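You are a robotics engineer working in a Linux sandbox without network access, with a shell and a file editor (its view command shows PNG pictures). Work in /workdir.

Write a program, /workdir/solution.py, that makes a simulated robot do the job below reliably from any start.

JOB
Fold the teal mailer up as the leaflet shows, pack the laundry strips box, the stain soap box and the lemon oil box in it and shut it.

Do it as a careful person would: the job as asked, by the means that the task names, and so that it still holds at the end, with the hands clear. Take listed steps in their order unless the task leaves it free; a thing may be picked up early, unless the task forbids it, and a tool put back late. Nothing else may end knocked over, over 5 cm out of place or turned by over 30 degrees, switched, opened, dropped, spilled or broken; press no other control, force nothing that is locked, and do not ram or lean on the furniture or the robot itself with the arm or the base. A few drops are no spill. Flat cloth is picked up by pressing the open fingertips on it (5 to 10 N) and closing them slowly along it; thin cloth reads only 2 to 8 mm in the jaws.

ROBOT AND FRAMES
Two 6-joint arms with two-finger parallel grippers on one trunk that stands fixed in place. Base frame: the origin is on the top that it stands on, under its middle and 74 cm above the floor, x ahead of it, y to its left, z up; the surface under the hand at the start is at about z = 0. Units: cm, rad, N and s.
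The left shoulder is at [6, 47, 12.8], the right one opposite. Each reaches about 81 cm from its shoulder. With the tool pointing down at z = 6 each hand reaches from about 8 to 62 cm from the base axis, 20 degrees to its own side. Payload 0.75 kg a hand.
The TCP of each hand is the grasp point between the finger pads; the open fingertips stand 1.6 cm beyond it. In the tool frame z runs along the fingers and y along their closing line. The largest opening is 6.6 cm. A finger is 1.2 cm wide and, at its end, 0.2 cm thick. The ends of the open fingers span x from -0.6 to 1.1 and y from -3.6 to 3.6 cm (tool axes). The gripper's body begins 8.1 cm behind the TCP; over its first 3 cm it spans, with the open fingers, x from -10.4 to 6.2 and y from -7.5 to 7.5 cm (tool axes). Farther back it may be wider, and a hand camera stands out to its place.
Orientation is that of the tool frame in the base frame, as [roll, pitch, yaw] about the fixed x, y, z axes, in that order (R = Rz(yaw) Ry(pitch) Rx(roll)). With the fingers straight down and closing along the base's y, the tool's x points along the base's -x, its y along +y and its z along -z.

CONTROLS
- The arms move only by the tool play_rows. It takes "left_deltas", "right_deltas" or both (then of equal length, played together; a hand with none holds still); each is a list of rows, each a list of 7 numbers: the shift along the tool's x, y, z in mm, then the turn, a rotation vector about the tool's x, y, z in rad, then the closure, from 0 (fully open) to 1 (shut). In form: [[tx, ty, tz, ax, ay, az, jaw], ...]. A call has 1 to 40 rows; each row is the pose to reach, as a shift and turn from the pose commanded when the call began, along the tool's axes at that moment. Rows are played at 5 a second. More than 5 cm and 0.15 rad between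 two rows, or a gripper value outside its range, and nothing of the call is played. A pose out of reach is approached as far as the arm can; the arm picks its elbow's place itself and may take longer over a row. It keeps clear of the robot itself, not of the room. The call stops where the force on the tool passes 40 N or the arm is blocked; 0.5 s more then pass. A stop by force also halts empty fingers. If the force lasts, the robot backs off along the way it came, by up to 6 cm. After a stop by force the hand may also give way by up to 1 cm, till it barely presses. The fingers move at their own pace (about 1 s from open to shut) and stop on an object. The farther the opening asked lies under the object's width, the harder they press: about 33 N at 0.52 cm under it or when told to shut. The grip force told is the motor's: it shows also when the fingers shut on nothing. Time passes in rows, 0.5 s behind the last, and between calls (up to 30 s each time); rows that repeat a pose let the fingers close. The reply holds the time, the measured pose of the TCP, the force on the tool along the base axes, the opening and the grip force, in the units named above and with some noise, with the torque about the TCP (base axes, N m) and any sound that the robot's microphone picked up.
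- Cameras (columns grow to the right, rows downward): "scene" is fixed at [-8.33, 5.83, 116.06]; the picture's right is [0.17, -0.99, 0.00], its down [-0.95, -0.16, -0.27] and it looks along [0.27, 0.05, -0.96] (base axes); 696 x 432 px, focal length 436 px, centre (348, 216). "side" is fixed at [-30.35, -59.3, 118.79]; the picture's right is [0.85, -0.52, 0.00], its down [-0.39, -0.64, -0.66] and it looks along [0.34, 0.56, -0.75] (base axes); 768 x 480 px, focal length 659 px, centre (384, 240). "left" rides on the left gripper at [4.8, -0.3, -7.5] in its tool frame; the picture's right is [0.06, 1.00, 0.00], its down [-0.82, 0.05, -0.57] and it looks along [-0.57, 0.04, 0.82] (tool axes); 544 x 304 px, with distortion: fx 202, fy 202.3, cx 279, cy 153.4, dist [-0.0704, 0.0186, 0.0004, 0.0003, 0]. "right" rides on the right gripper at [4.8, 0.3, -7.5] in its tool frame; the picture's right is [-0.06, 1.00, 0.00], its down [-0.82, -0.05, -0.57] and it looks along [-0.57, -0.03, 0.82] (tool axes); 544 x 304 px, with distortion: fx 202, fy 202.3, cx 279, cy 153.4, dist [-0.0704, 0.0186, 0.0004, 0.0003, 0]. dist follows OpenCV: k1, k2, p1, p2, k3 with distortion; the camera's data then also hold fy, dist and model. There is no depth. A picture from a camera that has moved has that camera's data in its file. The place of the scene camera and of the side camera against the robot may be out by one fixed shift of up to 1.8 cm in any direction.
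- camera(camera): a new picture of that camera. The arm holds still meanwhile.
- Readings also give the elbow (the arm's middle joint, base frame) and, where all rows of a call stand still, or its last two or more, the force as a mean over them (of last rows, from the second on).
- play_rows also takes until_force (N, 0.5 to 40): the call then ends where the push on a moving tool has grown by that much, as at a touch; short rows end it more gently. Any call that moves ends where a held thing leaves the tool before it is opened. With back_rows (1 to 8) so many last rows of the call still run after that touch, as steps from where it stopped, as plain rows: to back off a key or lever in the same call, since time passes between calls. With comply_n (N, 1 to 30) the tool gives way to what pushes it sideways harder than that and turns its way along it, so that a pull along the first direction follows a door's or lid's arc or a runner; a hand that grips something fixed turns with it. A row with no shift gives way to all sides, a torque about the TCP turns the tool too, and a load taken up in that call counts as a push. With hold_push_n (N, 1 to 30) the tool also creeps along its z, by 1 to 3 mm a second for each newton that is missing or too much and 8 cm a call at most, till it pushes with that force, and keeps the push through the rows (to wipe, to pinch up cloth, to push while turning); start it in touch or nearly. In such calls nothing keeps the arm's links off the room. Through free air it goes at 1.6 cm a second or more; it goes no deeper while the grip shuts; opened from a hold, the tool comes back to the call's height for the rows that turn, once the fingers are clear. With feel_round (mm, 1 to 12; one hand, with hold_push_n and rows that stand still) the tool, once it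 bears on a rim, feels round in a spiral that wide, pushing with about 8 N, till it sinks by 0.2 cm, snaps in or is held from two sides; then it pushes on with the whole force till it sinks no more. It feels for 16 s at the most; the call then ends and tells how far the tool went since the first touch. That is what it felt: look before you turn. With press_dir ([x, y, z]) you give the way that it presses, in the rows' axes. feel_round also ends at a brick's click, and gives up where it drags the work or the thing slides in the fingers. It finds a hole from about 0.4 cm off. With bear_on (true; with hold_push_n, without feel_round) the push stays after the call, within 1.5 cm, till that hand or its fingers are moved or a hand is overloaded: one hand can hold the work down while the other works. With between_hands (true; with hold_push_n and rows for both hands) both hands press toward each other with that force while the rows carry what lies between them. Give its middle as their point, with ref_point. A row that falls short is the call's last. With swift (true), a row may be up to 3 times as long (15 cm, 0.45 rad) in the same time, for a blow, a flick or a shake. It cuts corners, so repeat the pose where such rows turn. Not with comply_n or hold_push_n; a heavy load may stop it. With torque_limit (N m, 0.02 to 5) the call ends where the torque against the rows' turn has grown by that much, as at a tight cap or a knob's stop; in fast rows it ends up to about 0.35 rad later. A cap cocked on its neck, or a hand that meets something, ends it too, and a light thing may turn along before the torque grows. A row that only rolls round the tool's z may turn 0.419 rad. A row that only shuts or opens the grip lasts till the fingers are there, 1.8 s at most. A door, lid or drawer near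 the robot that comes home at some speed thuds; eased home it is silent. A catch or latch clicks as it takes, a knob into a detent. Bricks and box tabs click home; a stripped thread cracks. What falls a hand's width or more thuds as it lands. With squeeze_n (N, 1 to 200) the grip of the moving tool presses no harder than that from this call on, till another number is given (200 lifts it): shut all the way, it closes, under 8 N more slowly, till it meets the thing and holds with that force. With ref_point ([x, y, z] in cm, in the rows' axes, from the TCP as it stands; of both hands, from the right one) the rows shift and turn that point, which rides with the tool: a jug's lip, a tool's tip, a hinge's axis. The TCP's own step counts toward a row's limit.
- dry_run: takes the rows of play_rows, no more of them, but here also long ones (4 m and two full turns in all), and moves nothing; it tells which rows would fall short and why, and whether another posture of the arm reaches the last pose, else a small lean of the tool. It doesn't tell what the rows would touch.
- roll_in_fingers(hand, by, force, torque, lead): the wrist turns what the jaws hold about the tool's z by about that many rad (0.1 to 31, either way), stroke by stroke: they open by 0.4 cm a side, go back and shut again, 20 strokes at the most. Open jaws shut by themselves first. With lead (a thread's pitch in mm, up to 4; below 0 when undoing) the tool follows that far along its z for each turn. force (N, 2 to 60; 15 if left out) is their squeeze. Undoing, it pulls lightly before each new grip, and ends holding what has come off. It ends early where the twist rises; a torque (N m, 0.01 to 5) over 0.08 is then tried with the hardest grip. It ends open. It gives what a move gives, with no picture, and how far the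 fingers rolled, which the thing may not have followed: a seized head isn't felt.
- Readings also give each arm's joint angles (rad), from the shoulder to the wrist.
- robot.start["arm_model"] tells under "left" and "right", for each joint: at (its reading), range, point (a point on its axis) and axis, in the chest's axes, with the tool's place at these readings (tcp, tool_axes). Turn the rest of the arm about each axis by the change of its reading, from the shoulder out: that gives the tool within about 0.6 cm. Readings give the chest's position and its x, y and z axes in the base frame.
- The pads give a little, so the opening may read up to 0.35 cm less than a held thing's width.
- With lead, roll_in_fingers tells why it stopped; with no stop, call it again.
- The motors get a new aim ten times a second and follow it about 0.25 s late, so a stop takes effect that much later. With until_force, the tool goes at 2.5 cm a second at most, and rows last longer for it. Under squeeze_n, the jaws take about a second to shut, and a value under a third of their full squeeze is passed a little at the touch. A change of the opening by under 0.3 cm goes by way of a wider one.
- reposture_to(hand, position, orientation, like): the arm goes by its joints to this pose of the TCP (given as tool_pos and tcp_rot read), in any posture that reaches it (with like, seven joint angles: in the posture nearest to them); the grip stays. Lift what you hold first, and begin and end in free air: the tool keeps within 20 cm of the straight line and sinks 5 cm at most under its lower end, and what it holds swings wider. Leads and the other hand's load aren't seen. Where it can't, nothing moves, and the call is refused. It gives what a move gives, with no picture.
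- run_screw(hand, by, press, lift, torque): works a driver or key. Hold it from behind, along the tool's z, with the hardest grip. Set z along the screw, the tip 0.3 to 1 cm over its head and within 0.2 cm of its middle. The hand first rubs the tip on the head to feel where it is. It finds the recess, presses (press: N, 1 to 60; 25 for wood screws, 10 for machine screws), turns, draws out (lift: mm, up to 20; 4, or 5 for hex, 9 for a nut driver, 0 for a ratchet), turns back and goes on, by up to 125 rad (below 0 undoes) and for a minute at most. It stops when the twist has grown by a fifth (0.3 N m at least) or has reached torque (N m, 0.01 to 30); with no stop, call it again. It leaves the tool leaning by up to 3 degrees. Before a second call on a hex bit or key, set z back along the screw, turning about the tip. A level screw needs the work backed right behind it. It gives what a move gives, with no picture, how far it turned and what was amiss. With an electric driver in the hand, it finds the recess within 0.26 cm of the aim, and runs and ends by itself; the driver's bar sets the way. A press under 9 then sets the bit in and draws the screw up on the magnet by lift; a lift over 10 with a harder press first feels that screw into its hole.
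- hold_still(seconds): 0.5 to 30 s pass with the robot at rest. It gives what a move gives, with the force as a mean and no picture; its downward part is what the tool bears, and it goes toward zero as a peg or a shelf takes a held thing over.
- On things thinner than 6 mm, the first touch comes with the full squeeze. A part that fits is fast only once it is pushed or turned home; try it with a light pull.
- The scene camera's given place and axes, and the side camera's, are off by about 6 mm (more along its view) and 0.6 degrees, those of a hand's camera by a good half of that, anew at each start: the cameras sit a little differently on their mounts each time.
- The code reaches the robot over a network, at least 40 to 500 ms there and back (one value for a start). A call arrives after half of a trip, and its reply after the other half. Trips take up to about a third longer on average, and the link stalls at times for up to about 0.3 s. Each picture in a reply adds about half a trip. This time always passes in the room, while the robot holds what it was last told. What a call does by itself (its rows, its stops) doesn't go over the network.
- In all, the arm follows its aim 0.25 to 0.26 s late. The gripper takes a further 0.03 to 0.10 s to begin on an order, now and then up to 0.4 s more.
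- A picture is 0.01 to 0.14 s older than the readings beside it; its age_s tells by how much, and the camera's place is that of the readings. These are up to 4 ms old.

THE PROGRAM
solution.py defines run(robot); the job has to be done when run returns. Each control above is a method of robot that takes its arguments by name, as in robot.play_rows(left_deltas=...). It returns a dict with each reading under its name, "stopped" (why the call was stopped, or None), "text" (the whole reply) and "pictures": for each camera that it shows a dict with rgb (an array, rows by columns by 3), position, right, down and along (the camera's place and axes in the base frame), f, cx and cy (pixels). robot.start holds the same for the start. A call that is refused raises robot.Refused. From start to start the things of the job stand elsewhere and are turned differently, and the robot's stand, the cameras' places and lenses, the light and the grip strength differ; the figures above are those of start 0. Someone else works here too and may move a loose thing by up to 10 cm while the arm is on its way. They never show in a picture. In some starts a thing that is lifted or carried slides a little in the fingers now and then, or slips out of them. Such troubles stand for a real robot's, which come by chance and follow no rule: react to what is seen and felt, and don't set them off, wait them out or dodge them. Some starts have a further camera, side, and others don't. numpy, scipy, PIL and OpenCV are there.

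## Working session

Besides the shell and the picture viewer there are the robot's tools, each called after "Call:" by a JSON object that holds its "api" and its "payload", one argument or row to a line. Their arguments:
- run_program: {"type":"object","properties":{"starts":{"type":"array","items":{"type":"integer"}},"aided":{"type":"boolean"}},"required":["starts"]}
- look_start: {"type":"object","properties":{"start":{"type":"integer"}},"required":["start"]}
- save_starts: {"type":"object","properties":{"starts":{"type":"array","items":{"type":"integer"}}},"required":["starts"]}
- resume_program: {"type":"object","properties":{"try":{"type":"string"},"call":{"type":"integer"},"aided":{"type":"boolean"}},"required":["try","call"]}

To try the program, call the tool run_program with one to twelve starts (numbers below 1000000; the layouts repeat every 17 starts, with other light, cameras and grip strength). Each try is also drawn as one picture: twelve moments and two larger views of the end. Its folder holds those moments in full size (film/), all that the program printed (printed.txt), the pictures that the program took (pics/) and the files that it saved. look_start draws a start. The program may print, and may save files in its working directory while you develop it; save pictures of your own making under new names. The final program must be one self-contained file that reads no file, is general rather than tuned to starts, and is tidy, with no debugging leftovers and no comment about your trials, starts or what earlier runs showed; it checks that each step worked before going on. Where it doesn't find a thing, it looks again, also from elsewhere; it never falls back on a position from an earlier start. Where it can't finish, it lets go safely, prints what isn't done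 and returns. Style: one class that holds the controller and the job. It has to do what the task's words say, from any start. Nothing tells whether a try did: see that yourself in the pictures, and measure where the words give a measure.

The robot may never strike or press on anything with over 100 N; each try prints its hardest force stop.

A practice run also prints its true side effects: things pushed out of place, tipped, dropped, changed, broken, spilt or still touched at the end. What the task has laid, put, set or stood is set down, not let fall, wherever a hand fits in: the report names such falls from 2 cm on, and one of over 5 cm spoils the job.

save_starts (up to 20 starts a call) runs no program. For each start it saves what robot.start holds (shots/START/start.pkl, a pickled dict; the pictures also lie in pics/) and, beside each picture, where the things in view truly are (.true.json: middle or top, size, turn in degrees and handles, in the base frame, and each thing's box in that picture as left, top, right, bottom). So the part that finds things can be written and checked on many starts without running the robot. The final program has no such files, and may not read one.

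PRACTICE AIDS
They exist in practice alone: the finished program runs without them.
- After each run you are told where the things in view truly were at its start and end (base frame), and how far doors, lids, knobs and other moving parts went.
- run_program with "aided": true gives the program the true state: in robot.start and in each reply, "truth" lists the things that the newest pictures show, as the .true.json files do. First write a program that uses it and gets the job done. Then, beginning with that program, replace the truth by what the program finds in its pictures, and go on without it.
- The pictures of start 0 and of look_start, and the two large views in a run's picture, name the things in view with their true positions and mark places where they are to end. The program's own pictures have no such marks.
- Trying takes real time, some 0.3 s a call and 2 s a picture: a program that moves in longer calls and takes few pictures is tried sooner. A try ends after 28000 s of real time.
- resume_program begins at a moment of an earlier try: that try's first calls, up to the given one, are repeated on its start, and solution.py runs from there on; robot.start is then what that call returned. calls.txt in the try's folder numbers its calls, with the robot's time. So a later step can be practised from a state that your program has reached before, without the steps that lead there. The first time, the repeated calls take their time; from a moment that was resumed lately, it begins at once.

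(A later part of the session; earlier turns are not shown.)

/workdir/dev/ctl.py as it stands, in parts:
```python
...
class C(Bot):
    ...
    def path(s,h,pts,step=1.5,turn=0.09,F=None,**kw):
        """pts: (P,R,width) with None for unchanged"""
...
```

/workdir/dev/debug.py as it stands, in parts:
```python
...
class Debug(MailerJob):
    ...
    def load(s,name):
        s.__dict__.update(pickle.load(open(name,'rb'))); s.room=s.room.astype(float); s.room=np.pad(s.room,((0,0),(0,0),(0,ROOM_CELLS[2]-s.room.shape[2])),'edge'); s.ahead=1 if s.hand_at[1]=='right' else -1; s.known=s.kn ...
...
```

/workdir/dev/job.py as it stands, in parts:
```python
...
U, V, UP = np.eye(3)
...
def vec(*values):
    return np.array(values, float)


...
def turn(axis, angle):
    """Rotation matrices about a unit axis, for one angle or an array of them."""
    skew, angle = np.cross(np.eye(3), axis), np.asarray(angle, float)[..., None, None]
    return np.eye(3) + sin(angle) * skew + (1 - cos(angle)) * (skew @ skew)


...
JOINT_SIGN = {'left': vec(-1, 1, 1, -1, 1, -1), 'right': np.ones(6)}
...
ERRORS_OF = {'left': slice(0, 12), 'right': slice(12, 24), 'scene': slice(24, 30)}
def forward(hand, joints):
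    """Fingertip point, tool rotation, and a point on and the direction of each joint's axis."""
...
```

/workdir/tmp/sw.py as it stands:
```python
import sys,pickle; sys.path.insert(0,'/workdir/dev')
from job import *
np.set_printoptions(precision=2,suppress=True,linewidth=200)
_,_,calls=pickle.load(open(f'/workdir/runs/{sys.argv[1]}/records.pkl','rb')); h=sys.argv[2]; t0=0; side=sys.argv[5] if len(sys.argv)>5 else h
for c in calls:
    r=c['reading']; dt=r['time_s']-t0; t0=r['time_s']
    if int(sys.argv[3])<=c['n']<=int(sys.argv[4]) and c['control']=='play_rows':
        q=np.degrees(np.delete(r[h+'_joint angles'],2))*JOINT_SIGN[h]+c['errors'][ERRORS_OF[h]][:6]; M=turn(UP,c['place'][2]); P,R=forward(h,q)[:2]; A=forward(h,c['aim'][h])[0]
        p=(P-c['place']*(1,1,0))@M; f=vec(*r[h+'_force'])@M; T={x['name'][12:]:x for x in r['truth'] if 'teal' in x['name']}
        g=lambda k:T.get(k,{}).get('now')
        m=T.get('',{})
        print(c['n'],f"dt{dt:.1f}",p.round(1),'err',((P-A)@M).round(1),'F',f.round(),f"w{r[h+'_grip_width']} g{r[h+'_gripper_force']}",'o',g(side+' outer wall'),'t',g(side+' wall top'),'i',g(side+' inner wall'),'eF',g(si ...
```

```bash
cd /workdir && for r in 089_start34 089_start57; do a=$(grep -oE "[0-9]+ == 8" runs/$r/log.txt | cut -d' ' -f1);b=$(grep -oE "[0-9]+ == 9" runs/$r/log.txt | cut -d' ' -f1); python tmp/sw.py $r right $((a+30)) $b | cut -c1-190; echo; done; python tmp/sw.py 088_start48 right 400 425 | cut -c1-190
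```

```text
457 dt2.8 [26.4 -1.2  8.6] err [ 0.  -0.  -0.4] F [ 1. -1.  0.] w0.0 g24.9 o None t -0.2 i -0.2 eF None eB None F 90.5 B 82.1 [35.4, -5.1, 2.1] -59.0 11 
458 dt2.0 [22.6 -1.3  3.9] err [ 0.2 -0.  -0. ] F [ 3.  4. -2.] w0.0 g25.0 o 2.9 t 2.0 i 1.8 eF None eB None F None B 82.1 [35.3, -5.1, 2.1] -60.0 11 
459 dt1.9 [22.5 -1.4  3.9] err [ 0.1 -0.1 -0.1] F [ 3.  5. -2.] w0.0 g25.4 o 16.9 t 9.9 i 9.1 eF None eB None F None B 82.2 [35.3, -5.2, 0.2] -60.0 0 
460 dt3.8 [12.4 -1.2  8.7] err [0.2 0.1 0.4] F [1. 2. 1.] w5.5 g0.1 o 86.4 t 5.8 i 5.1 eF 89.3 eB 88.9 F None B None [35.2, -5.2, 0.2] -61.0 0 
461 dt0.9 [12.4 -1.2  8.7] err [0.2 0.1 0.4] F [2. 1. 2.] w5.5 g0.0 o 86.5 t 5.8 i 5.0 eF 89.3 eB 89.4 F None B None [35.2, -5.2, 0.2] -61.0 0 
462 dt8.2 [ 9.7 -1.   2.5] err [-0.4  0.3  0.7] F [-2.  2.  4.] w1.58 g19.4 o 89.4 t 74.3 i 97.8 eF 89.5 eB 89.6 F 89.0 B None [35.2, -5.2, 0.2] -61.0 0 
463 dt1.1 [ 9.7 -1.2  2.7] err [-0.3  0.1  0. ] F [-2.  0. -4.] w1.41 g8.1 o 89.6 t 71.4 i 102.9 eF 89.6 eB 89.6 F None B 91.1 [35.1, -5.3, 0.2] -61.0 0 
464 dt1.0 [ 9.7 -1.2  2.7] err [-0.3  0.1 -0. ] F [-2.  1. -4.] w1.38 g7.3 o 89.6 t 71.1 i 103.5 eF 89.6 eB 89.6 F None B 91.1 [35.1, -5.3, 0.2] -61.0 0 
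465 dt1.7 [ 9.8 -1.3  1.6] err [-0.2  0.   0.1] F [-3.  1. 15.] w1.42 g9.3 o 89.6 t 71.0 i 103.9 eF 89.6 eB 89.6 F None B 91.1 [35.1, -5.3, 0.2] -61.0 0 
466 dt1.9 [ 9.9 -1.2  3.1] err [-0.1  0.1  0.2] F [ 0.  2. -3.] w1.33 g0.0 o 89.7 t 69.7 i 106.6 eF 89.6 eB 89.6 F None B 91.2 [35.1, -5.4, 0.2] -62.0 0 
467 dt1.2 [10.1 -1.1  3.1] err [0.1 0.2 0.2] F [-1.  3.  0.] w0.85 g12.3 o 90.0 t 69.3 i 110.7 eF 89.6 eB 89.6 F None B 91.2 [35.1, -5.4, 0.2] -61.0 0 
468 dt1.9 [10.1 -1.1  1.9] err [0.1 0.2 0.4] F [-1.  1. 20.] w0.89 g13.9 o 90.0 t 69.9 i 110.1 eF 89.6 eB 89.6 F None B 91.2 [35.1, -5.4, 0.2] -61.0 0 
469 dt1.4 [10.1 -1.2  3.1] err [0.1 0.1 0.1] F [-0. -0. -4.] w1.28 g0.6 o 89.9 t 69.1 i 108.7 eF 89.6 eB 89.6 F None B 91.2 [35.0, -5.4, 0.2] -62.0 0 
470 dt1.1 [10.1 -1.1  3.2] err [0.  0.2 0.2] F [-0.  0.  0.] w0.83 g21.2 o 90.0 t 69.2 i 110.9 eF 89.6 eB 89.6 F None B 91.2 [35.0, -5.4, 0.2] -62.0 0 
471 dt2.2 [10.1 -1.2  2.5] err [0.  0.1 1. ] F [ 2. -6. 31.] w0.89 g22.1 o 90.0 t 71.6 i 108.5 eF 89.6 eB 89.6 F None B 91.1 [34.9, -5.4, 0.2] -62.0 0 
472 dt0.8 [10.1 -1.1  2.4] err [0.  0.2 0.9] F [ 1. -5. 30.] w0.88 g20.7 o 90.0 t 81.1 i 99.2 eF 89.6 eB 89.6 F None B 87.4 [34.9, -5.4, 0.2] -62.0 0 click, click
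473 dt1.4 [10.  -1.2  2.9] err [-0.   0.1  0.1] F [-1. -0. -2.] w1.26 g0.1 o 89.7 t 81.0 i 98.4 eF 89.6 eB 89.6 F None B 87.0 [35.0, -5.4, 0.2] -62.0 0 
474 dt1.3 [10.  -1.2  3. ] err [-0.   0.1  0.2] F [-0.  1.  0.] w0.87 g17.3 o 89.7 t 81.1 i 99.2 eF 89.6 eB 89.6 F None B 87.0 [35.0, -5.4, 0.2] -61.0 0 
475 dt2.0 [ 9.9 -1.1  2.4] err [-0.1  0.2  0.9] F [ 1. -4. 26.] w0.88 g18.3 o 90.0 t 81.1 i 99.2 eF 89.6 eB 89.6 F None B 87.0 [35.0, -5.4, 0.2] -62.0 0 
476 dt1.2 [10.2 -1.7  1.6] err [ 0.1 -0.4 -0.3] F [-0.  0. -3.] w1.37 g0.1 o 89.7 t 81.6 i 97.8 eF 89.6 eB 89.6 F None B 86.9 [35.0, -5.4, 0.2] -61.0 0 
477 dt1.2 [10.1 -1.6  1.6] err [ 0.  -0.3 -0.2] F [-0.  1. -3.] w2.98 g0.1 o 89.7 t 81.6 i 97.8 eF 89.6 eB 89.6 F None B 86.9 [35.0, -5.4, 0.2] -61.0 0 
479 dt1.5 [10.  -4.9  9.3] err [-0.  0. -0.] F [-1.  4. -1.] w2.98 g0.0 o 89.7 t 81.6 i 97.8 eF 89.6 eB 89.6 F None B 86.9 [35.0, -5.3, 0.2] -61.0 0 
481 dt0.7 [10.  -5.   9.3] err [-0.  -0.  -0.1] F [-1.  4. -0.] w2.98 g0.0 o 89.7 t 81.6 i 97.8 eF 89.6 eB 89.6 F None B 86.8 [35.0, -5.3, 0.2] -61.0 0 
482 dt2.2 [10.  -5.   9.4] err [-0. -0.  0.] F [-2.  4. -1.] w2.98 g0.1 o 89.7 t 81.6 i 97.8 eF 89.6 eB 89.6 F None B 86.8 [35.0, -5.3, 0.2] -61.0 0 
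483 dt1.6 [10.  -5.   9.3] err [-0.  -0.1 -0.1] F [-2.  3. -2.] w2.98 g0.0 o 89.7 t 81.6 i 97.8 eF 89.6 eB 89.6 F 88.9 B None [35.0, -5.3, 0.2] -61.0 0 
488 dt1.4 [10.  -5.1  9.3] err [-0.1 -0.2 -0.1] F [-1.  3.  0.] w2.98 g0.0 o 89.7 t 81.6 i 97.8 eF 89.6 eB 89.6 F 88.9 B 86.8 [35.0, -5.3, 0.2] -61.0 0 
490 dt1.4 [13.6  1.2 22.2] err [-0.1  0.   0. ] F [-0. -5. -2.] w6.57 g0.1 o 89.7 t 81.6 i 97.8 eF 89.6 eB 89.6 F 88.9 B 86.8 [35.0, -5.3, 0.2] -61.0 0 

380 dt4.2 [26.7 -1.3  9.1] err [-0.   0.   0.2] F [-0.  2. -1.] w0.01 g25.4 o None t -0.0 i -0.1 eF None eB None F 84.3 B 80.7 [41.0, 0.4, 2.0] -73.0 10 
381 dt2.3 [22.9 -1.2  4. ] err [0.5 0.1 0.1] F [ 2.  5. -2.] w0.01 g25.2 o 2.3 t 1.2 i 1.0 eF None eB None F None B 80.6 [41.0, 0.5, 1.9] -73.0 10 
382 dt2.2 [22.7 -1.3  4. ] err [0.3 0.  0.1] F [ 2.  4. -2.] w0.01 g25.5 o 14.7 t 8.6 i 7.9 eF None eB None F None B 81.0 [41.2, 0.3, 0.3] -74.0 1 
383 dt4.0 [12.4 -1.   8.3] err [0.2 0.3 0. ] F [ 2. -4.  1.] w5.52 g0.2 o 84.3 t 5.7 i 4.9 eF 88.4 eB 88.3 F None B None [40.7, 0.5, 0.2] -76.0 0 
384 dt1.2 [12.4 -1.   8.4] err [0.1 0.3 0.1] F [ 2. -4.  1.] w5.52 g0.0 o 84.2 t 4.6 i 4.0 eF 88.5 eB 88.8 F None B None [40.6, 0.6, 0.3] -76.0 1 
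385 dt8.5 [ 9.4 -1.3  2.1] err [-0.6  0.   0.3] F [-6.  5. -0.] w1.0 g6.1 o 89.9 t 69.2 i 109.8 eF 89.6 eB 89.6 F None B 84.7 [40.7, 0.7, 0.2] -75.0 0 
386 dt1.9 [ 9.7 -1.3  2.9] err [-0.3  0.   0.1] F [-2.  1. -3.] w1.38 g0.8 o 89.9 t 69.3 i 109.4 eF 89.6 eB 89.6 F None B 84.8 [40.6, 0.4, 0.2] -74.0 0 
387 dt1.6 [ 9.7 -1.2  2.9] err [-0.3  0.1  0.2] F [-1.  1. -0.] w0.85 g11.1 o 90.0 t 69.7 i 110.3 eF 89.6 eB 89.6 F None B 84.8 [40.6, 0.4, 0.2] -74.0 0 
388 dt2.0 [ 9.7 -1.2  1.8] err [-0.3  0.1  0.3] F [-3.  2. 15.] w0.89 g12.2 o 89.8 t 74.9 i 105.3 eF 89.6 eB 89.6 F None B 84.8 [40.6, 0.4, 0.2] -74.0 0 
389 dt1.6 [ 9.9 -1.3  2.9] err [-0.1 -0.   0.1] F [ 0. -0. -3.] w1.29 g0.1 o 89.8 t 74.3 i 105.0 eF 89.6 eB 89.6 F None B 84.9 [40.5, 0.2, 0.2] -74.0 0 
390 dt1.6 [ 9.8 -1.4  3. ] err [-0.2 -0.1  0.1] F [-2.  1.  0.] w0.87 g15.4 o 89.8 t 74.2 i 106.0 eF 89.6 eB 89.6 F None B 84.9 [40.5, 0.2, 0.2] -74.0 0 
391 dt2.3 [ 9.8 -1.3  2. ] err [-0.2  0.   0.5] F [-0. -1. 20.] w0.87 g17.0 o 89.8 t 76.4 i 103.8 eF 89.6 eB 89.6 F None B 84.9 [40.5, 0.2, 0.2] -74.0 0 
392 dt1.6 [ 9.9 -1.3  3. ] err [-0.2 -0.  -0. ] F [-2.  0. -3.] w1.27 g0.2 o 89.8 t 74.9 i 104.3 eF 89.6 eB 89.6 F None B 84.9 [40.4, 0.2, 0.2] -74.0 0 
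393 dt1.4 [ 9.8 -1.3  3.2] err [-0.2 -0.   0.1] F [-2.  1.  1.] w0.86 g17.9 o 89.8 t 74.9 i 105.3 eF 89.6 eB 89.6 F None B 84.9 [40.4, 0.2, 0.2] -74.0 0 
394 dt2.4 [ 9.8 -1.3  2. ] err [-0.2  0.   0.5] F [ 1. -1. 25.] w0.88 g20.0 o 90.0 t 78.1 i 102.2 eF 89.6 eB 89.6 F None B 84.9 [40.4, 0.2, 0.2] -74.0 0 
395 dt1.0 [ 9.9 -1.2  1.7] err [-0.1  0.1  0.2] F [-1.  1. 22.] w0.85 g18.4 o 90.0 t 79.4 i 100.9 eF 89.6 eB 89.6 F None B 83.8 [40.4, 0.2, 0.2] -74.0 0 
396 dt1.9 [10.  -1.2  2.9] err [-0.1  0.1 -0. ] F [-1.  1. -3.] w1.24 g0.1 o 89.7 t 78.8 i 100.5 eF 89.5 eB 89.5 F None B 83.8 [40.4, 0.1, 0.2] -74.0 0 click, click
397 dt1.3 [10.  -1.1  3.1] err [-0.1  0.2  0.2] F [-2.  2. -1.] w0.9 g14.9 o 89.7 t 78.8 i 101.5 eF 89.5 eB 89.6 F None B 83.8 [40.4, 0.0, 0.3] -74.0 0 
398 dt2.3 [10.  -1.1  1.8] err [-0.   0.2  0.3] F [-1.  1. 19.] w0.9 g15.5 o 89.7 t 78.8 i 101.4 eF 89.6 eB 89.6 F None B 83.7 [40.4, 0.1, 0.2] -74.0 0 
399 dt1.0 [10.1 -1.4  1.3] err [ 0.1 -0.1 -0.5] F [-1.  2. -2.] w1.39 g0.0 o 89.7 t 77.7 i 101.6 eF 89.5 eB 89.5 F 83.9 B None [40.7, -0.1, 0.2] -73.0 0 
400 dt1.4 [10.2 -1.3  1.4] err [ 0.2 -0.  -0.4] F [-1. -0. -2.] w2.97 g0.0 o 89.7 t 77.7 i 101.6 eF 89.5 eB 89.5 F 83.9 B None [40.7, -0.1, 0.2] -73.0 0 
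402 dt1.8 [10.2 -4.9  8.8] err [ 0.1 -0.2 -0.3] F [-2.  2. -2.] w2.97 g0.0 o 89.7 t 77.7 i 101.6 eF 89.5 eB None F 83.9 B 83.7 [40.9, -0.2, 0.2] -72.0 0 
404 dt1.0 [10.3 -4.9  9. ] err [ 0.1 -0.2 -0.2] F [-2.  2. -2.] w2.97 g0.1 o 89.7 t 77.7 i 101.6 eF 89.5 eB None F 83.9 B 83.7 [41.2, -0.2, 0.3] -70.0 1 
405 dt1.7 [10.3 -4.9  9. ] err [ 0.1 -0.2 -0.2] F [-1.  2. -1.] w2.97 g0.0 o 89.7 t 77.7 i 101.6 eF 89.5 eB None F 83.9 B 83.7 [41.2, -0.3, 0.2] -70.0 0 
406 dt1.7 [10.3 -4.9  9. ] err [ 0.1 -0.2 -0.2] F [-0.  1. -1.] w2.97 g0.1 o 89.7 t 77.7 i 101.6 eF 89.5 eB 89.5 F 83.9 B None [41.2, -0.3, 0.2] -70.0 0 
409 dt1.6 [10.3 -4.9  9.2] err [ 0.1 -0.2 -0. ] F [-2.  1. -1.] w2.97 g0.0 o 89.7 t 77.7 i 101.6 eF 89.5 eB 89.5 F 83.9 B 83.7 [41.2, -0.3, 0.2] -70.0 0 
411 dt1.6 [13.6  1.1 22.1] err [-0.   0.  -0.1] F [ 2. -7. -2.] w6.61 g0.1 o 89.7 t 77.7 i 101.6 eF 89.5 eB 89.5 F None B None [41.2, -0.3, 0.2] -70.0 0 

400 dt3.5 [26.4 -1.3  9. ] err [-0.   0.1  0.1] F [ 0.  3. -1.] w0.0 g25.1 o 0.3 t -0.0 i -0.1 eF None eB None F None B 42.2 [41.6, -0.1, 0.2] -76.0 0 
401 dt1.6 [26.4 -1.3  9. ] err [-0.   0.   0.1] F [ 1.  2. -1.] w0.0 g24.9 o 0.2 t -0.0 i -0.1 eF None eB None F None B 42.2 [41.6, -0.1, 0.2] -76.0 0 
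402 dt3.4 [26.4 -1.3  9.1] err [-0.   0.1  0.2] F [ 1.  3. -0.] w0.0 g25.6 o None t -0.0 i -0.1 eF None eB None F 91.5 B 82.4 [41.6, 0.0, 0.2] -74.0 0 
406 dt4.1 [26.4 -2.1  9.2] err [-0.   0.1  0.2] F [ 0.  3. -2.] w0.0 g24.9 o 0.1 t -0.0 i -0.1 eF None eB None F 91.5 B 82.1 [41.6, 0.2, 1.9] -73.0 10 
407 dt2.2 [22.7 -1.2  3.9] err [0.3 0.1 0. ] F [ 2.  4. -2.] w0.0 g24.9 o 2.9 t 1.9 i 1.7 eF None eB None F 91.5 B 82.2 [41.6, 0.3, 2.0] -73.0 10 
408 dt2.2 [22.5 -1.3  4. ] err [0.1 0.  0.1] F [ 1.  5. -3.] w0.0 g24.8 o 15.6 t 9.4 i 8.6 eF None eB None F 91.5 B 82.2 [41.7, 0.2, 0.2] -74.0 0 
409 dt4.0 [12.3 -1.2  8.4] err [0.1 0.1 0.1] F [ 2. -3.  1.] w5.48 g0.1 o 85.0 t 5.5 i 4.8 eF 89.3 eB 88.6 F None B None [41.4, 0.2, 0.2] -75.0 0 
410 dt1.4 [12.3 -1.1  8.4] err [0.1 0.2 0.1] F [ 2. -2.  0.] w5.48 g0.1 o 84.9 t 4.6 i 3.9 eF 89.4 eB 89.4 F None B 92.1 [41.3, 0.4, 0.2] -75.0 0 
411 dt8.4 [ 9.4 -1.4  1.9] err [-0.6 -0.1  0. ] F [-5.  6. -1.] w1.06 g0.4 o 90.0 t 68.8 i 110.7 eF 89.6 eB 89.6 F 86.1 B 91.2 [41.4, 0.5, 0.2] -75.0 0 
412 dt1.9 [ 9.5 -1.5  2.8] err [-0.6 -0.2  0.1] F [-2.  1. -2.] w1.31 g0.7 o 89.9 t 65.0 i 111.7 eF 89.6 eB 89.6 F 85.5 B 91.2 [41.5, 0.4, 0.2] -74.0 0 
413 dt1.6 [ 9.5 -1.4  2.9] err [-0.5 -0.1  0.2] F [-2.  1. -1.] w0.87 g9.8 o 90.2 t 65.0 i 114.9 eF 89.8 eB 89.8 F 85.5 B 91.2 [41.5, 0.4, 0.2] -74.0 0 
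414 dt2.0 [ 9.6 -1.3  1.7] err [-0.5 -0.   0.2] F [-2. -0. 16.] w0.92 g12.1 o 90.2 t 65.4 i 114.4 eF 89.8 eB 89.7 F 85.0 B 91.2 [41.5, 0.4, 0.2] -74.0 0 
415 dt1.6 [ 9.6 -1.4  2.9] err [-0.4 -0.1  0. ] F [-1.  1. -4.] w1.31 g0.7 o 90.1 t 62.8 i 115.2 eF 89.7 eB 89.7 F 85.0 B None [41.5, 0.4, 0.2] -74.0 0 
416 dt1.6 [ 9.6 -1.4  2.9] err [-0.4 -0.1  0.1] F [-3.  1. -0.] w0.84 g13.6 o 90.3 t 62.7 i 117.0 eF 89.9 eB 89.8 F 85.0 B 91.2 [41.6, 0.3, 0.2] -74.0 0 
417 dt2.2 [ 9.7 -1.4  1.9] err [-0.4 -0.1  0.3] F [-1. -2. 20.] w0.93 g15.2 o 90.2 t 63.3 i 116.5 eF 89.9 eB 89.8 F 85.0 B None [41.5, 0.3, 0.2] -74.0 0 
418 dt1.7 [ 9.5 -1.5  2.9] err [-0.5 -0.2 -0.1] F [-2.  0. -4.] w1.28 g0.7 o 90.1 t 61.1 i 115.4 eF 89.7 eB 89.7 F 85.0 B None [41.5, 0.3, 0.2] -74.0 0 
419 dt1.3 [ 9.6 -1.4  3. ] err [-0.4 -0.1  0. ] F [-4.  4. -0.] w0.85 g12.4 o 90.3 t 61.1 i 118.6 eF 90.0 eB 90.0 F 85.0 B None [41.6, 0.3, 0.2] -73.0 0 
420 dt2.5 [ 9.6 -1.5  1.4] err [-0.4 -0.2 -0.1] F [-2.  2. 20.] w0.91 g13.4 o 90.2 t 64.0 i 115.9 eF 89.8 eB 89.8 F 84.6 B None [41.5, 0.3, 0.2] -74.0 0 
421 dt1.7 [ 9.8 -1.6  1.4] err [-0.2 -0.3 -0.5] F [-1. -0. -4.] w1.38 g0.4 o 90.2 t 63.2 i 116.0 eF 89.8 eB 89.8 F None B 91.2 [41.5, 0.3, 0.2] -74.0 0 
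422 dt1.4 [ 9.8 -1.5  1.5] err [-0.2 -0.2 -0.4] F [-1.  0. -3.] w3.0 g0.0 o 89.7 t 60.0 i 111.6 eF 89.6 eB 89.6 F None B 91.2 [41.5, 0.3, 0.2] -74.0 0 
424 dt1.8 [ 9.8 -5.   9.1] err [ 0.1 -0.2 -0.2] F [-2.  2. -2.] w2.99 g0.1 o 52.5 t 37.5 i 71.0 eF 87.3 eB 88.2 F None B 91.3 [41.3, 0.3, 0.2] -74.0 0 
```

```bash
cd /workdir && grep -n "82, 5" tmp/job_088.py; cat > tmp/hb.py <<'E'
import sys,pickle,glob,re; sys.path.insert(0,'/workdir/dev')
from job import *
np.set_printoptions(precision=2,suppress=True,linewidth=220)
for run in sorted(sum([glob.glob(f'/workdir/runs/{a}*') for a in sys.argv[1:]],[])):
    try: _,_,calls=pickle.load(open(run+'/records.pkl','rb'))
    except Exception: continue
    L=open(run+'/log.txt').read()
    st={int(m.group(2)):int(m.group(1)) for m in re.finditer(r'(\d+) == (\d+)',L)}
    if 8 not in st: continue
    h='right' if run.endswith(('35',)) else 'left'
    cs=[c for c in calls if st[8]<c['n']<st.get(9,9999)]
    def tr(c,k): return {x['name'][12:]:x for x in c['reading']['truth'] if 'teal' in x['name']}.get(k,{})
    ri=next((i for i,c in enumerate(cs) if (tr(c,'right inner wall').get('now') or 0)>80),None)
    if ri is None: continue
    pl=[c for c in cs[:ri+3] if c['control']=='play_rows'][-10:]
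    print(run.split('/')[-1])
    R0=None
    for c in pl:
        r=c['reading']; q=np.degrees(np.delete(r[h+'_joint angles'],2))*JOINT_SIGN[h]+c['errors'][ERRORS_OF[h]][:6]; M=turn(UP,c['place'][2]); P,R=forward(h,q)[:2]; A,RA=forward(h,c['aim'][h])[:2]
        R=M.T@R
        if R0 is None: R0=R
        rv=Rotation.from_matrix(R@R0.T).as_rotvec(degrees=True)
        if c is pl[0] or c is pl[-4] or c is pl[-3] or c is pl[-1] or c is pl[-5]:
            print('  ',c['n'],((P-c['place']*(1,1,0))@M).round(2),'err',((P-A)@M).round(2),'rot',rv.round(1),'F',(vec(*r[h+'_force'])@M).round(),'g',r[h+'_gripper_force'],'B',tr(c,'back wall').get('now'),'lid',tr(c,'lid').get('now'),'est',round(c['angle']['back'],1) if 'angle' in c else '', 't',tr(c,'right wall top').get('now'),'i',tr(c,'right inner wall').get('now'))
E
python tmp/hb.py 088 089 | cut -c1-170; ls runs/090_start106/pics | sed -n '330,420p' | tr '\n' ' '; cat runs/090_start106/pics/000_left.json
```

```text
1216:                             for angle in (*np.linspace(self.angle['back'], 82, 5), 92))
088_start34
   422 [-10.05   7.5    5.51] err [0.05 0.12 0.04] rot [0. 0. 0.] F [-1.  0.  5.] g 32.9 B 41.4 lid 2.5 est  t -0.0 i 0.0
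   430 [-10.12   3.57   4.86] err [-0.03 -0.12  0.08] rot [41.2 -0.3 -0.9] F [-5. -1.  8.] g 32.9 B None lid None est  t 5.8 i 5.1
   431 [-10.05   2.77   4.37] err [ 0.05 -0.08  0.14] rot [51.3 -0.2  0.2] F [-6.  1.  8.] g 32.7 B None lid None est  t 5.8 i 5.0
   432 [-10.02   2.88   4.38] err [0.08 0.02 0.15] rot [51.8 -0.2  0.4] F [-3.  0.  7.] g 33.6 B 91.2 lid None est  t 69.3 i 110.7
   434 [-9.96  2.87  4.43] err [0.14 0.01 0.2 ] rot [51.8 -0.3  0.6] F [-4.  0.  8.] g 33.2 B 91.2 lid None est  t 68.3 i 111.7
088_start36
   363 [-10.19   7.28   5.02] err [-0.09 -0.04 -0.45] rot [0. 0. 0.] F [-5. -5. -0.] g 32.7 B 40.3 lid 2.7 est  t 0.0 i 0.0
   371 [-9.87  3.83  4.42] err [-0.24  0.11 -0.36] rot [40.8 -0.3  0.1] F [-5. -2.  3.] g 33.3 B None lid None est  t 5.6 i 4.8
   372 [-10.11   3.03   4.36] err [-0.01  0.17  0.13] rot [50.7 -0.5  0.4] F [-1. -0. 12.] g 33.1 B None lid None est  t 4.4 i 3.8
   373 [-10.21   3.19   4.39] err [-0.11  0.33  0.16] rot [51.4 -0.3 -0.2] F [-0.  1. 11.] g 33.2 B None lid None est  t 75.8 i 95.5
   375 [-10.21   3.1    4.26] err [-0.11  0.25  0.04] rot [51.5 -0.2 -0.5] F [-0.  0. 11.] g 32.7 B None lid None est  t 78.3 i 101.9
088_start39
   378 [-10.31   7.21   5.41] err [-0.21 -0.04 -0.07] rot [0. 0. 0.] F [-1.  0.  5.] g 20.0 B 41.1 lid 3.2 est  t 0.0 i 0.0
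   386 [-9.71  3.6   4.7 ] err [-0.12 -0.01 -0.08] rot [39.9  0.5  0.1] F [-4.  0.  5.] g 20.0 B 80.9 lid None est  t 5.3 i 4.6
   387 [-10.02   3.11   4.35] err [0.08 0.25 0.12] rot [49.9 -0.1 -0.1] F [ 2.  1. 10.] g 20.3 B 87.9 lid None est  t 4.4 i 3.8
   388 [-10.16   3.07   4.37] err [-0.06  0.22  0.14] rot [50.5  0.3 -0.4] F [-1.  1.  9.] g 19.9 B 87.8 lid None est  t 84.3 i 82.9
   390 [-10.12   3.     4.38] err [-0.02  0.15  0.16] rot [50.6  0.  -0. ] F [-1. -0. 13.] g 19.5 B 87.8 lid None est  t 74.2 i 98.0
088_start40
   509 [-10.08   7.59   5.16] err [ 0.02  0.07 -0.28] rot [0. 0. 0.] F [-2. -1.  3.] g 23.6 B 40.5 lid -0.5 est  t -0.0 i -0.0
   517 [-10.     3.84   4.58] err [-0.12  0.02 -0.2 ] rot [42.7 -0.4 -0.8] F [-5.  0.  4.] g 24.5 B None lid None est  t 5.7 i 4.9
   518 [-10.15   3.31   4.22] err [-0.05  0.46 -0.01] rot [52.7 -0.1 -0. ] F [-3.  2.  7.] g 23.5 B None lid None est  t 4.7 i 4.0
   519 [-10.14   3.3    4.24] err [-0.04  0.45  0.01] rot [53.1 -0.   0.3] F [-5.  0.  9.] g 23.8 B None lid None est  t 75.7 i 95.8
   521 [-10.05   3.06   4.24] err [0.05 0.21 0.01] rot [53.1 -0.3  0.1] F [-2.  0.  6.] g 24.3 B None lid None est  t 70.1 i 109.9
088_start41
   365 [-10.13   7.45   5.29] err [-0.03  0.01 -0.16] rot [0. 0. 0.] F [0. 0. 7.] g 29.8 B 40.3 lid 2.4 est  t -0.0 i -0.0
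   373 [-10.36   3.66   4.66] err [-0.08 -0.08 -0.12] rot [42.  -0.5 -0.3] F [-7.  0.  8.] g 29.5 B None lid None est  t 5.4 i 4.7
   374 [-10.13   3.09   4.57] err [-0.03  0.23  0.34] rot [51.8 -0.2  0.4] F [-9.  2. 12.] g 29.8 B None lid None est  t 4.7 i 4.0
   375 [-10.07   3.29   4.45] err [0.03 0.43 0.22] rot [52.1 -0.1  0.4] F [-6.  2. 10.] g 30.4 B 88.4 lid None est  t 71.7 i 102.5
   377 [-9.99  3.26  4.43] err [0.11 0.41 0.21] rot [52.2 -0.3  0.3] F [-3.  2.  8.] g 30.2 B 88.3 lid None est  t 70.1 i 109.9
088_start42
   356 [-10.2    7.18   5.15] err [-0.1  -0.04 -0.34] rot [0. 0. 0.] F [-1. -1.  4.] g 29.9 B 40.3 lid 5.3 est  t 0.0 i 0.1
   364 [-9.91  3.77  4.62] err [-0.1  -0.02 -0.16] rot [39.5 -0.4 -0.5] F [-5.  0.  7.] g 30.3 B None lid None est  t 5.7 i 5.0
   365 [-9.98  3.    4.13] err [ 0.12  0.14 -0.1 ] rot [49.6 -0.3 -0.1] F [-4.  2.  5.] g 29.9 B None lid None est  t 5.4 i 4.7
   366 [-10.06   3.04   4.12] err [ 0.04  0.19 -0.11] rot [49.8 -0.2  0.4] F [-5.  2.  6.] g 30.0 B None lid None est  t 77.9 i 92.2
   368 [-10.04   2.91   4.14] err [ 0.06  0.06 -0.08] rot [49.9 -0.3  0.3] F [-3.  1.  6.] g 30.1 B None lid None est  t 71.4 i 103.0
088_start43
   371 [-10.06   7.37   5.28] err [ 0.04 -0.07 -0.17] rot [0. 0. 0.] F [0. 0. 6.] g 32.8 B 40.6 lid 0.8 est  t -0.0 i -0.0
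   379 [-10.     3.53   4.69] err [-0.07 -0.11 -0.1 ] rot [42.  -0.1 -1.3] F [-5. -0.  6.] g 32.6 B None lid None est  t 6.0 i 5.2
   380 [-10.02   2.81   4.29] err [ 0.08 -0.05  0.06] rot [51.7 -0.3 -0.3] F [-4.  1.  8.] g 33.3 B None lid None est  t 5.7 i 4.9
   381 [-10.02   2.95   4.31] err [0.08 0.09 0.08] rot [51.9 -0.1 -0. ] F [-5.  1.  9.] g 32.8 B 90.7 lid None est  t 73.8 i 98.7
   383 [-9.92  2.87  4.36] err [0.18 0.01 0.13] rot [52.  -0.3 -0.3] F [-3.  1.  7.] g 33.1 B 90.6 lid None est  t 80.3 i 100.0
088_start44
   343 [-10.27   7.61   5.24] err [-0.17  0.08 -0.19] rot [0. 0. 0.] F [-4. -0.  2.] g 32.7 B 40.4 lid 2.3 est  t -0.1 i -0.1
   351 [-9.93  3.59  4.54] err [-0.08  0.   -0.24] rot [42.8 -0.3 -0.8] F [-4. -0.  4.] g 33.0 B None lid None est  t 6.3 i 5.5
   352 [-10.05   2.91   4.16] err [ 0.05  0.05 -0.07] rot [52.7 -0.5 -0.2] F [-5.  1.  6.] g 32.8 B None lid None est  t 5.3 i 4.6
   353 [-10.12   2.99   4.11] err [-0.02  0.14 -0.12] rot [53.  -0.3  0.2] F [-4.  1.  5.] g 32.7 B None lid None est  t 74.7 i 97.3
   355 [-10.05   2.9    4.12] err [ 0.05  0.05 -0.11] rot [53.1 -0.5  0. ] F [-3.  1.  5.] g 33.2 B None lid None est  t 80.7 i 99.6
088_start46
   415 [-10.16   7.42   5.34] err [-0.06  0.1  -0.13] rot [0. 0. 0.] F [0. 1. 5.] g 30.1 B 38.9 lid 6.1 est  t -0.0 i -0.0
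   423 [-9.8   3.72  4.82] err [-0.06  0.05  0.03] rot [40.7 -0.3 -1.3] F [-4.  0.  8.] g 30.5 B None lid None est  t 5.5 i 4.7
   424 [-9.81  2.85  4.31] err [ 0.29 -0.01  0.08] rot [50.9 -0.5 -0.5] F [-3.  2.  7.] g 30.0 B None lid None est  t 5.2 i 4.4
   425 [-9.89  2.88  4.31] err [0.21 0.02 0.08] rot [51.  -0.3 -0.1] F [-3.  2.  7.] g 30.1 B None lid None est  t 76.0 i 95.2
   427 [-9.86  2.87  4.26] err [0.24 0.01 0.03] rot [51.  -0.4  0.1] F [-2.  2.  7.] g 29.9 B 89.7 lid None est  t 80.8 i 99.5
088_start47
   378 [-10.15   7.18   5.15] err [-0.05 -0.06 -0.34] rot [0. 0. 0.] F [-0.  0.  4.] g 32.9 B 40.3 lid 3.6 est  t 0.0 i 0.0
   386 [-9.9   3.72  4.59] err [ 0.03  0.08 -0.19] rot [39.7 -0.1  0.6] F [-7.  1.  6.] g 32.8 B None lid None est  t 5.4 i 4.7
   387 [-9.94  2.95  4.16] err [ 0.16  0.1  -0.07] rot [49.4 -0.5  0.3] F [-4.  1.  6.] g 33.1 B None lid None est  t 5.3 i 4.5
   388 [-10.01   3.01   4.22] err [ 0.09  0.15 -0.01] rot [49.7 -0.2  0.6] F [-6.  2.  9.] g 32.9 B None lid None est  t 76.1 i 95.1
   390 [-9.91  2.93  4.26] err [0.19 0.07 0.03] rot [50.  -0.3  0.3] F [-4.  1.  7.] g 32.9 B 88.5 lid None est  t 79.6 i 100.7
088_start48
   401 [-9.81  7.34  5.19] err [ 0.29  0.04 -0.29] rot [0. 0. 0.] F [-1. -1.  5.] g 33.0 B 42.2 lid -0.5 est  t -0.0 i -0.1
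   409 [-10.09   3.85   4.55] err [-0.2   0.05 -0.23] rot [40.3 -0.1 -0.8] F [-5. -1.  5.] g 33.1 B None lid None est  t 5.5 i 4.8
   410 [-10.22   3.05   4.07] err [-0.12  0.2  -0.16] rot [50.5  0.1 -0. ] F [2. 2. 7.] g 33.0 B 92.1 lid None est  t 4.6 i 3.9
   411 [-10.39   3.16   4.05] err [-0.29  0.3  -0.17] rot [51.   0.4  0. ] F [2. 1. 9.] g 33.0 B 91.2 lid None est  t 68.8 i 110.7
   413 [-10.33   3.09   4.08] err [-0.23  0.24 -0.15] rot [51.1  0.3 -0. ] F [ 1.  1. 10.] g 33.3 B 91.2 lid None est  t 65.0 i 114.9
089_start34
   452 [-10.3    7.48   5.4 ] err [-0.2   0.1  -0.07] rot [0. 0. 0.] F [-1.  1.  5.] g 32.8 B 41.0 lid 2.9 est  t -0.2 i -0.2
   460 [-10.09   3.7    4.86] err [-0.   -0.14  0.07] rot [41.1 -0.1  0.1] F [-6.  0.  9.] g 33.6 B None lid None est  t 5.8 i 5.1
   461 [-10.08   2.95   4.37] err [ 0.02 -0.01  0.05] rot [49.8 -0.2  0.4] F [-5.  1.  8.] g 33.0 B None lid None est  t 5.8 i 5.0
   462 [-10.09   3.     4.39] err [0.01 0.03 0.07] rot [50.1 -0.1  0.7] F [-6. -0.  7.] g 32.6 B None lid None est  t 74.3 i 97.8
   464 [-10.01   3.     4.43] err [0.09 0.04 0.11] rot [50.1 -0.3  0.6] F [-4.  1.  7.] g 32.9 B 91.1 lid None est  t 71.1 i 103.5
089_start35
   478 [-10.18   7.37   4.72] err [-0.08 -0.05 -0.73] rot [0. 0. 0.] F [-0. -1.  4.] g 22.4 B 40.4 lid 2.6 est  t 0.0 i -0.0
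   486 [-10.23   4.12   4.12] err [-0.4   0.03 -0.66] rot [41.  -0.1 -1. ] F [-3. -1.  1.] g 22.3 B None lid None est  t 5.5 i 4.7
   487 [-10.48   2.99   3.79] err [-0.38  0.02 -0.53] rot [49.6  0.5  0.5] F [-0.  2.  1.] g 22.2 B None lid None est  t 4.4 i 3.8
   488 [-10.45   2.86   3.78] err [-0.35 -0.1  -0.54] rot [49.9  0.7  0.1] F [1. 0. 4.] g 22.1 B None lid None est  t 71.8 i 102.1
   490 [-10.23   2.7    3.77] err [-0.13 -0.26 -0.55] rot [49.8  0.4 -0. ] F [-1.  1.  3.] g 22.0 B 89.7 lid None est  t 70.0 i 110.0
089_start37
   447 [-10.15   7.05   5.33] err [-0.05 -0.16 -0.16] rot [0. 0. 0.] F [-0.  0.  1.] g 33.4 B 41.1 lid 3.4 est  t 0.2 i 0.1
   455 [-10.11   3.79   4.48] err [-0.43  0.06 -0.3 ] rot [39.6  0.4 -0.1] F [-5.  0.  4.] g 32.8 B None lid None est  t 5.9 i 5.2
   456 [-10.33   3.05   4.18] err [-0.23  0.09 -0.14] rot [48.1  0.4  0.5] F [-0.  0.  6.] g 33.5 B None lid None est  t 5.1 i 4.5
   457 [-10.42   3.06   4.11] err [-0.32  0.1  -0.21] rot [48.4  0.6  0.6] F [-4.  1.  6.] g 33.2 B None lid None est  t 69.2 i 109.5
   459 [-10.34   3.     4.15] err [-0.24  0.04 -0.17] rot [48.5  0.4  0.2] F [ 0. -0.  8.] g 33.2 B 87.9 lid None est  t 79.7 i 100.6
089_start38
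   478 [-10.08   7.14   5.46] err [ 0.02 -0.11 -0.02] rot [0. 0. 0.] F [1. 1. 5.] g 27.1 B 40.7 lid 3.7 est  t 0.1 i 0.0
   486 [-10.1    3.54   4.7 ] err [-0.05 -0.04 -0.08] rot [39.9  0.  -0.7] F [-4. -0.  6.] g 26.7 B None lid None est  t 5.6 i 4.8
   487 [-10.05   2.99   4.3 ] err [ 0.05  0.03 -0.02] rot [48.2  0.   0.3] F [-5.  1.  6.] g 27.2 B None lid None est  t 5.4 i 4.6
   488 [-10.08   3.     4.22] err [ 0.02  0.04 -0.1 ] rot [48.6  0.1  0.6] F [-3.  1.  5.] g 27.2 B None lid None est  t 71.4 i 102.8
   490 [-10.01   3.     4.28] err [ 0.09  0.04 -0.04] rot [48.6  0.   0.5] F [-3.  0.  6.] g 26.9 B None lid None est  t 70.4 i 109.6
089_start39
   398 [-10.19   7.15   5.22] err [-0.09 -0.2  -0.25] rot [0. 0. 0.] F [-1. -0.  2.] g 20.1 B 41.9 lid 0.2 est  t 0.1 i 0.0
   406 [-9.85  3.72  4.57] err [-0.19  0.03 -0.21] rot [40.9 -0.2 -0.1] F [-4.  1.  4.] g 20.0 B 82.7 lid None est  t 5.1 i 4.4
   407 [-10.12   3.31   4.24] err [-0.02  0.34 -0.08] rot [49.7 -0.1  0.5] F [1. 2. 7.] g 20.0 B 88.1 lid None est  t 4.6 i 3.9
   408 [-10.26   3.34   4.27] err [-0.16  0.38 -0.05] rot [50.3  0.2  0.6] F [-1.  1.  9.] g 19.7 B 88.1 lid None est  t 80.5 i 88.6
   410 [-10.26   3.26   4.19] err [-0.16  0.3  -0.13] rot [50.3  0.1  0.7] F [-1.  1. 11.] g 20.4 B 88.2 lid None est  t 72.0 i 101.9
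089_start45
   346 [-10.16   7.32   4.99] err [-0.06 -0.11 -0.47] rot [0. 0. 0.] F [2. 1. 5.] g 32.6 B 40.5 lid 3.6 est  t 0.3 i 0.4
   354 [-10.06   3.71   4.17] err [-0.18 -0.03 -0.61] rot [41.2  0.1 -1.7] F [-5.  1.  3.] g 32.5 B None lid None est  t 5.7 i 4.9
   355 [-10.21   3.04   3.77] err [-0.11  0.08 -0.56] rot [50.1  0.5 -0.1] F [-5.  3.  2.] g 33.4 B None lid None est  t 4.6 i 4.0
   356 [-10.26   3.11   3.75] err [-0.16  0.15 -0.57] rot [50.4  0.7  0.3] F [-4.  1.  1.] g 32.8 B None lid None est  t 76.3 i 94.7
   358 [-10.14   2.9    3.7 ] err [-0.04 -0.07 -0.62] rot [50.4  0.4 -0. ] F [-3.  1.  2.] g 32.9 B None lid None est  t 79.6 i 100.7
089_start48
   351 [-10.07   7.6    5.12] err [ 0.03  0.21 -0.35] rot [0. 0. 0.] F [1. 1. 6.] g 33.2 B 40.8 lid -0.5 est  t -0.1 i -0.1
   359 [-9.9   3.85  4.61] err [-0.22  0.08 -0.17] rot [41.7 -0.2 -0.5] F [-6. -1.  5.] g 33.2 B None lid None est  t 5.5 i 4.8
   360 [-10.07   3.06   4.17] err [ 0.03  0.1  -0.15] rot [50.1 -0.2  0.2] F [1. 1. 6.] g 32.7 B None lid None est  t 4.5 i 3.9
   361 [-10.12   2.99   4.21] err [-0.02  0.03 -0.11] rot [50.5  0.   0.1] F [1. 0. 8.] g 32.3 B 91.0 lid None est  t 69.6 i 110.6
   363 [-10.16   2.94   4.16] err [-0.06 -0.03 -0.16] rot [50.5  0.1 -0.1] F [-0.  1.  8.] g 33.1 B 91.1 lid None est  t 69.5 i 110.5
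089_start49
   385 [-10.25   7.43   5.29] err [-0.15 -0.   -0.17] rot [0. 0. 0.] F [0. 1. 6.] g 32.8 B 41.0 lid 1.5 est  t -0.0 i -0.0
   393 [-9.99  3.62  4.59] err [-0.06 -0.01 -0.19] rot [41.8 -0.  -0.7] F [-4. -0.  5.] g 32.8 B None lid None est  t 5.5 i 4.7
   394 [-10.08   2.98   4.14] err [ 0.02  0.02 -0.18] rot [50.4 -0.1 -0.6] F [-4.  1.  6.] g 33.0 B None lid None est  t 4.7 i 4.0
   395 [-10.13   3.02   4.15] err [-0.03  0.06 -0.17] rot [50.6  0.1 -0.1] F [-4.  1.  6.] g 32.7 B None lid None est  t 75.3 i 96.3
   397 [-10.11   2.95   4.17] err [-0.01 -0.02 -0.15] rot [50.7 -0.  -0.2] F [-3.  1.  5.] g 33.4 B 90.9 lid None est  t 75.1 i 105.1
089_start50
   436 [-10.28   7.37   5.45] err [-0.18  0.11 -0.03] rot [0. 0. 0.] F [-0. -0.  6.] g 25.1 B 40.5 lid 3.2 est  t 0.0 i -0.0
   444 [-9.69  3.59  4.97] err [-0.03  0.    0.19] rot [40.4 -0.1  0.1] F [-5. -1.  9.] g 25.1 B None lid None est  t 5.3 i 4.6
   445 [-9.89  2.91  4.41] err [ 0.21 -0.05  0.09] rot [49.1 -0.4 -0.9] F [3. 0. 8.] g 24.9 B None lid None est  t 5.3 i 4.4
   446 [-10.04   2.92   4.44] err [ 0.06 -0.04  0.12] rot [49.4 -0.2 -0.5] F [ 1. -1.  9.] g 24.8 B None lid None est  t 75.8 i 95.4
   448 [-10.04   2.92   4.44] err [ 0.06 -0.04  0.12] rot [49.4 -0.2 -0.5] F [ 1. -0. 10.] g 24.7 B 90.8 lid None est  t 79.5 i 100.7
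089_start57
   375 [-10.08   7.18   4.97] err [ 0.02 -0.08 -0.51] rot [0. 0. 0.] F [-4. -3.  0.] g 32.7 B 40.9 lid 3.2 est  t -0.0 i -0.1
   383 [-10.14   3.92   4.31] err [-0.32  0.16 -0.47] rot [40.1 -0.2  0.1] F [-5. -1.  3.] g 32.9 B None lid None est  t 5.7 i 4.9
   384 [-10.33   3.44   4.23] err [-0.23  0.48 -0.09] rot [49.1 -0.4  0.3] F [0. 1. 9.] g 32.7 B None lid None est  t 4.6 i 4.0
   385 [-10.47   3.45   4.06] err [-0.37  0.49 -0.26] rot [49.5 -0.1  0.3] F [-0.  2.  9.] g 32.9 B 84.7 lid None est  t 69.2 i 109.8
   387 [-10.34   3.16   4.03] err [-0.24  0.19 -0.29] rot [49.5 -0.2 -0.1] F [-1.  1.  9.] g 32.5 B 84.8 lid None est  t 69.7 i 110.3
089_start59
   441 [-10.18   7.42   5.04] err [-0.08 -0.04 -0.41] rot [0. 0. 0.] F [3. 0. 6.] g 33.0 B 40.7 lid 0.8 est  t -0.0 i -0.0
   449 [-10.05   3.81   4.39] err [-0.11 -0.02 -0.39] rot [41.9 -0.2 -1. ] F [-6.  2.  3.] g 33.4 B None lid None est  t 5.7 i 4.9
   450 [-10.07   3.17   3.99] err [ 0.03  0.21 -0.33] rot [50.4 -0.1 -0. ] F [-5.  2.  3.] g 32.5 B None lid None est  t 5.0 i 4.4
   451 [-10.13   3.12   3.96] err [-0.03  0.16 -0.36] rot [50.6  0.   0.2] F [-5.  2.  4.] g 33.3 B None lid None est  t 77.5 i 92.9
   453 [-10.1    2.9    3.96] err [-0.   -0.06 -0.36] rot [50.6 -0.1 -0. ] F [-2.  0.  4.] g 33.4 B None lid None est  t 69.4 i 107.9
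089_start64
   398 [-9.99  7.24  5.14] err [ 0.11  0.08 -0.36] rot [0. 0. 0.] F [-2.  0.  5.] g 27.7 B 40.5 lid 4.9 est  t -0.0 i -0.0
   406 [-10.24   3.79   4.64] err [-0.11  0.01 -0.14] rot [38.7  0.2  0.3] F [-6.  1.  4.] g 28.0 B None lid None est  t 5.4 i 4.7
   407 [-10.26   3.14   4.09] err [-0.16  0.18 -0.23] rot [47.5  0.1  0.4] F [-6.  1.  5.] g 27.8 B None lid None est  t 5.4 i 4.7
   408 [-10.18   3.11   4.18] err [-0.08  0.14 -0.14] rot [47.6 -0.   0.4] F [-2.  1.  5.] g 28.3 B None lid None est  t 73.6 i 99.4
   410 [-10.11   2.87   4.2 ] err [-0.01 -0.09 -0.13] rot [47.6 -0.4  0.3] F [-3.  1.  5.] g 28.1 B 88.2 lid None est  t 70.2 i 105.4
614_left.png 615_right.json 615_right.png 619_scene.json 619_scene.png 620_left.json 620_left.png 621_right.json 621_right.png 625_scene.json 625_scene.png 626_left.json 626_left.png 627_right.json 627_right.png 664_scene.json 664_scene.png 665_left.json 665_left.png 666_right.json 666_right.png 669_scene.json 669_scene.png 670_left.json 670_left.png 671_right.json 671_right.png 683_scene.json 683_scene.png 684_left.json 684_left.png 685_right.json 685_right.png 688_scene.json 688_scene.png 689_left.json 689_left.png 690_right.json 690_right.png 702_scene.json 702_scene.png 703_left.json 703_left.png 704_right.json 704_right.png 708_scene.json 708_scene.png 709_left.json 709_left.png 710_right.json 710_right.png 714_scene.json 714_scene.png 715_left.json 715_left.png 716_right.json 716_right.png 753_scene.json 753_scene.png 754_left.json 754_left.png 755_right.json 755_right.png 758_scene.json 758_scene.png 759_left.json 759_left.png 760_right.json 760_right.png 772_scene.json 772_scene.png 773_left.json 773_left.png 774_right.json 774_right.png 778_scene.json 778_scene.png 779_left.json 779_left.png 780_right.json 780_right.png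 784_scene.json 784_scene.png 785_left.json 785_left.png 786_right.json 786_right.png 820_scene.json 820_scene.png 821_left.json 821_left.png {"position": [39.72, 32.94, 28.2], "right": [-0.0583, 0.9983, 0.0072], "down": [0.8258, 0.0441, 0.5623], "along": [0.561, 0.0387, -0.8269], "f": 202.0, "cx": 279.0, "cy": 153.4, "fy": 202.3, "dist": [-0.0704, 0.0186, 0.0004, 0.0003, 0], "model": "radial", "age_s": 0.103}
```

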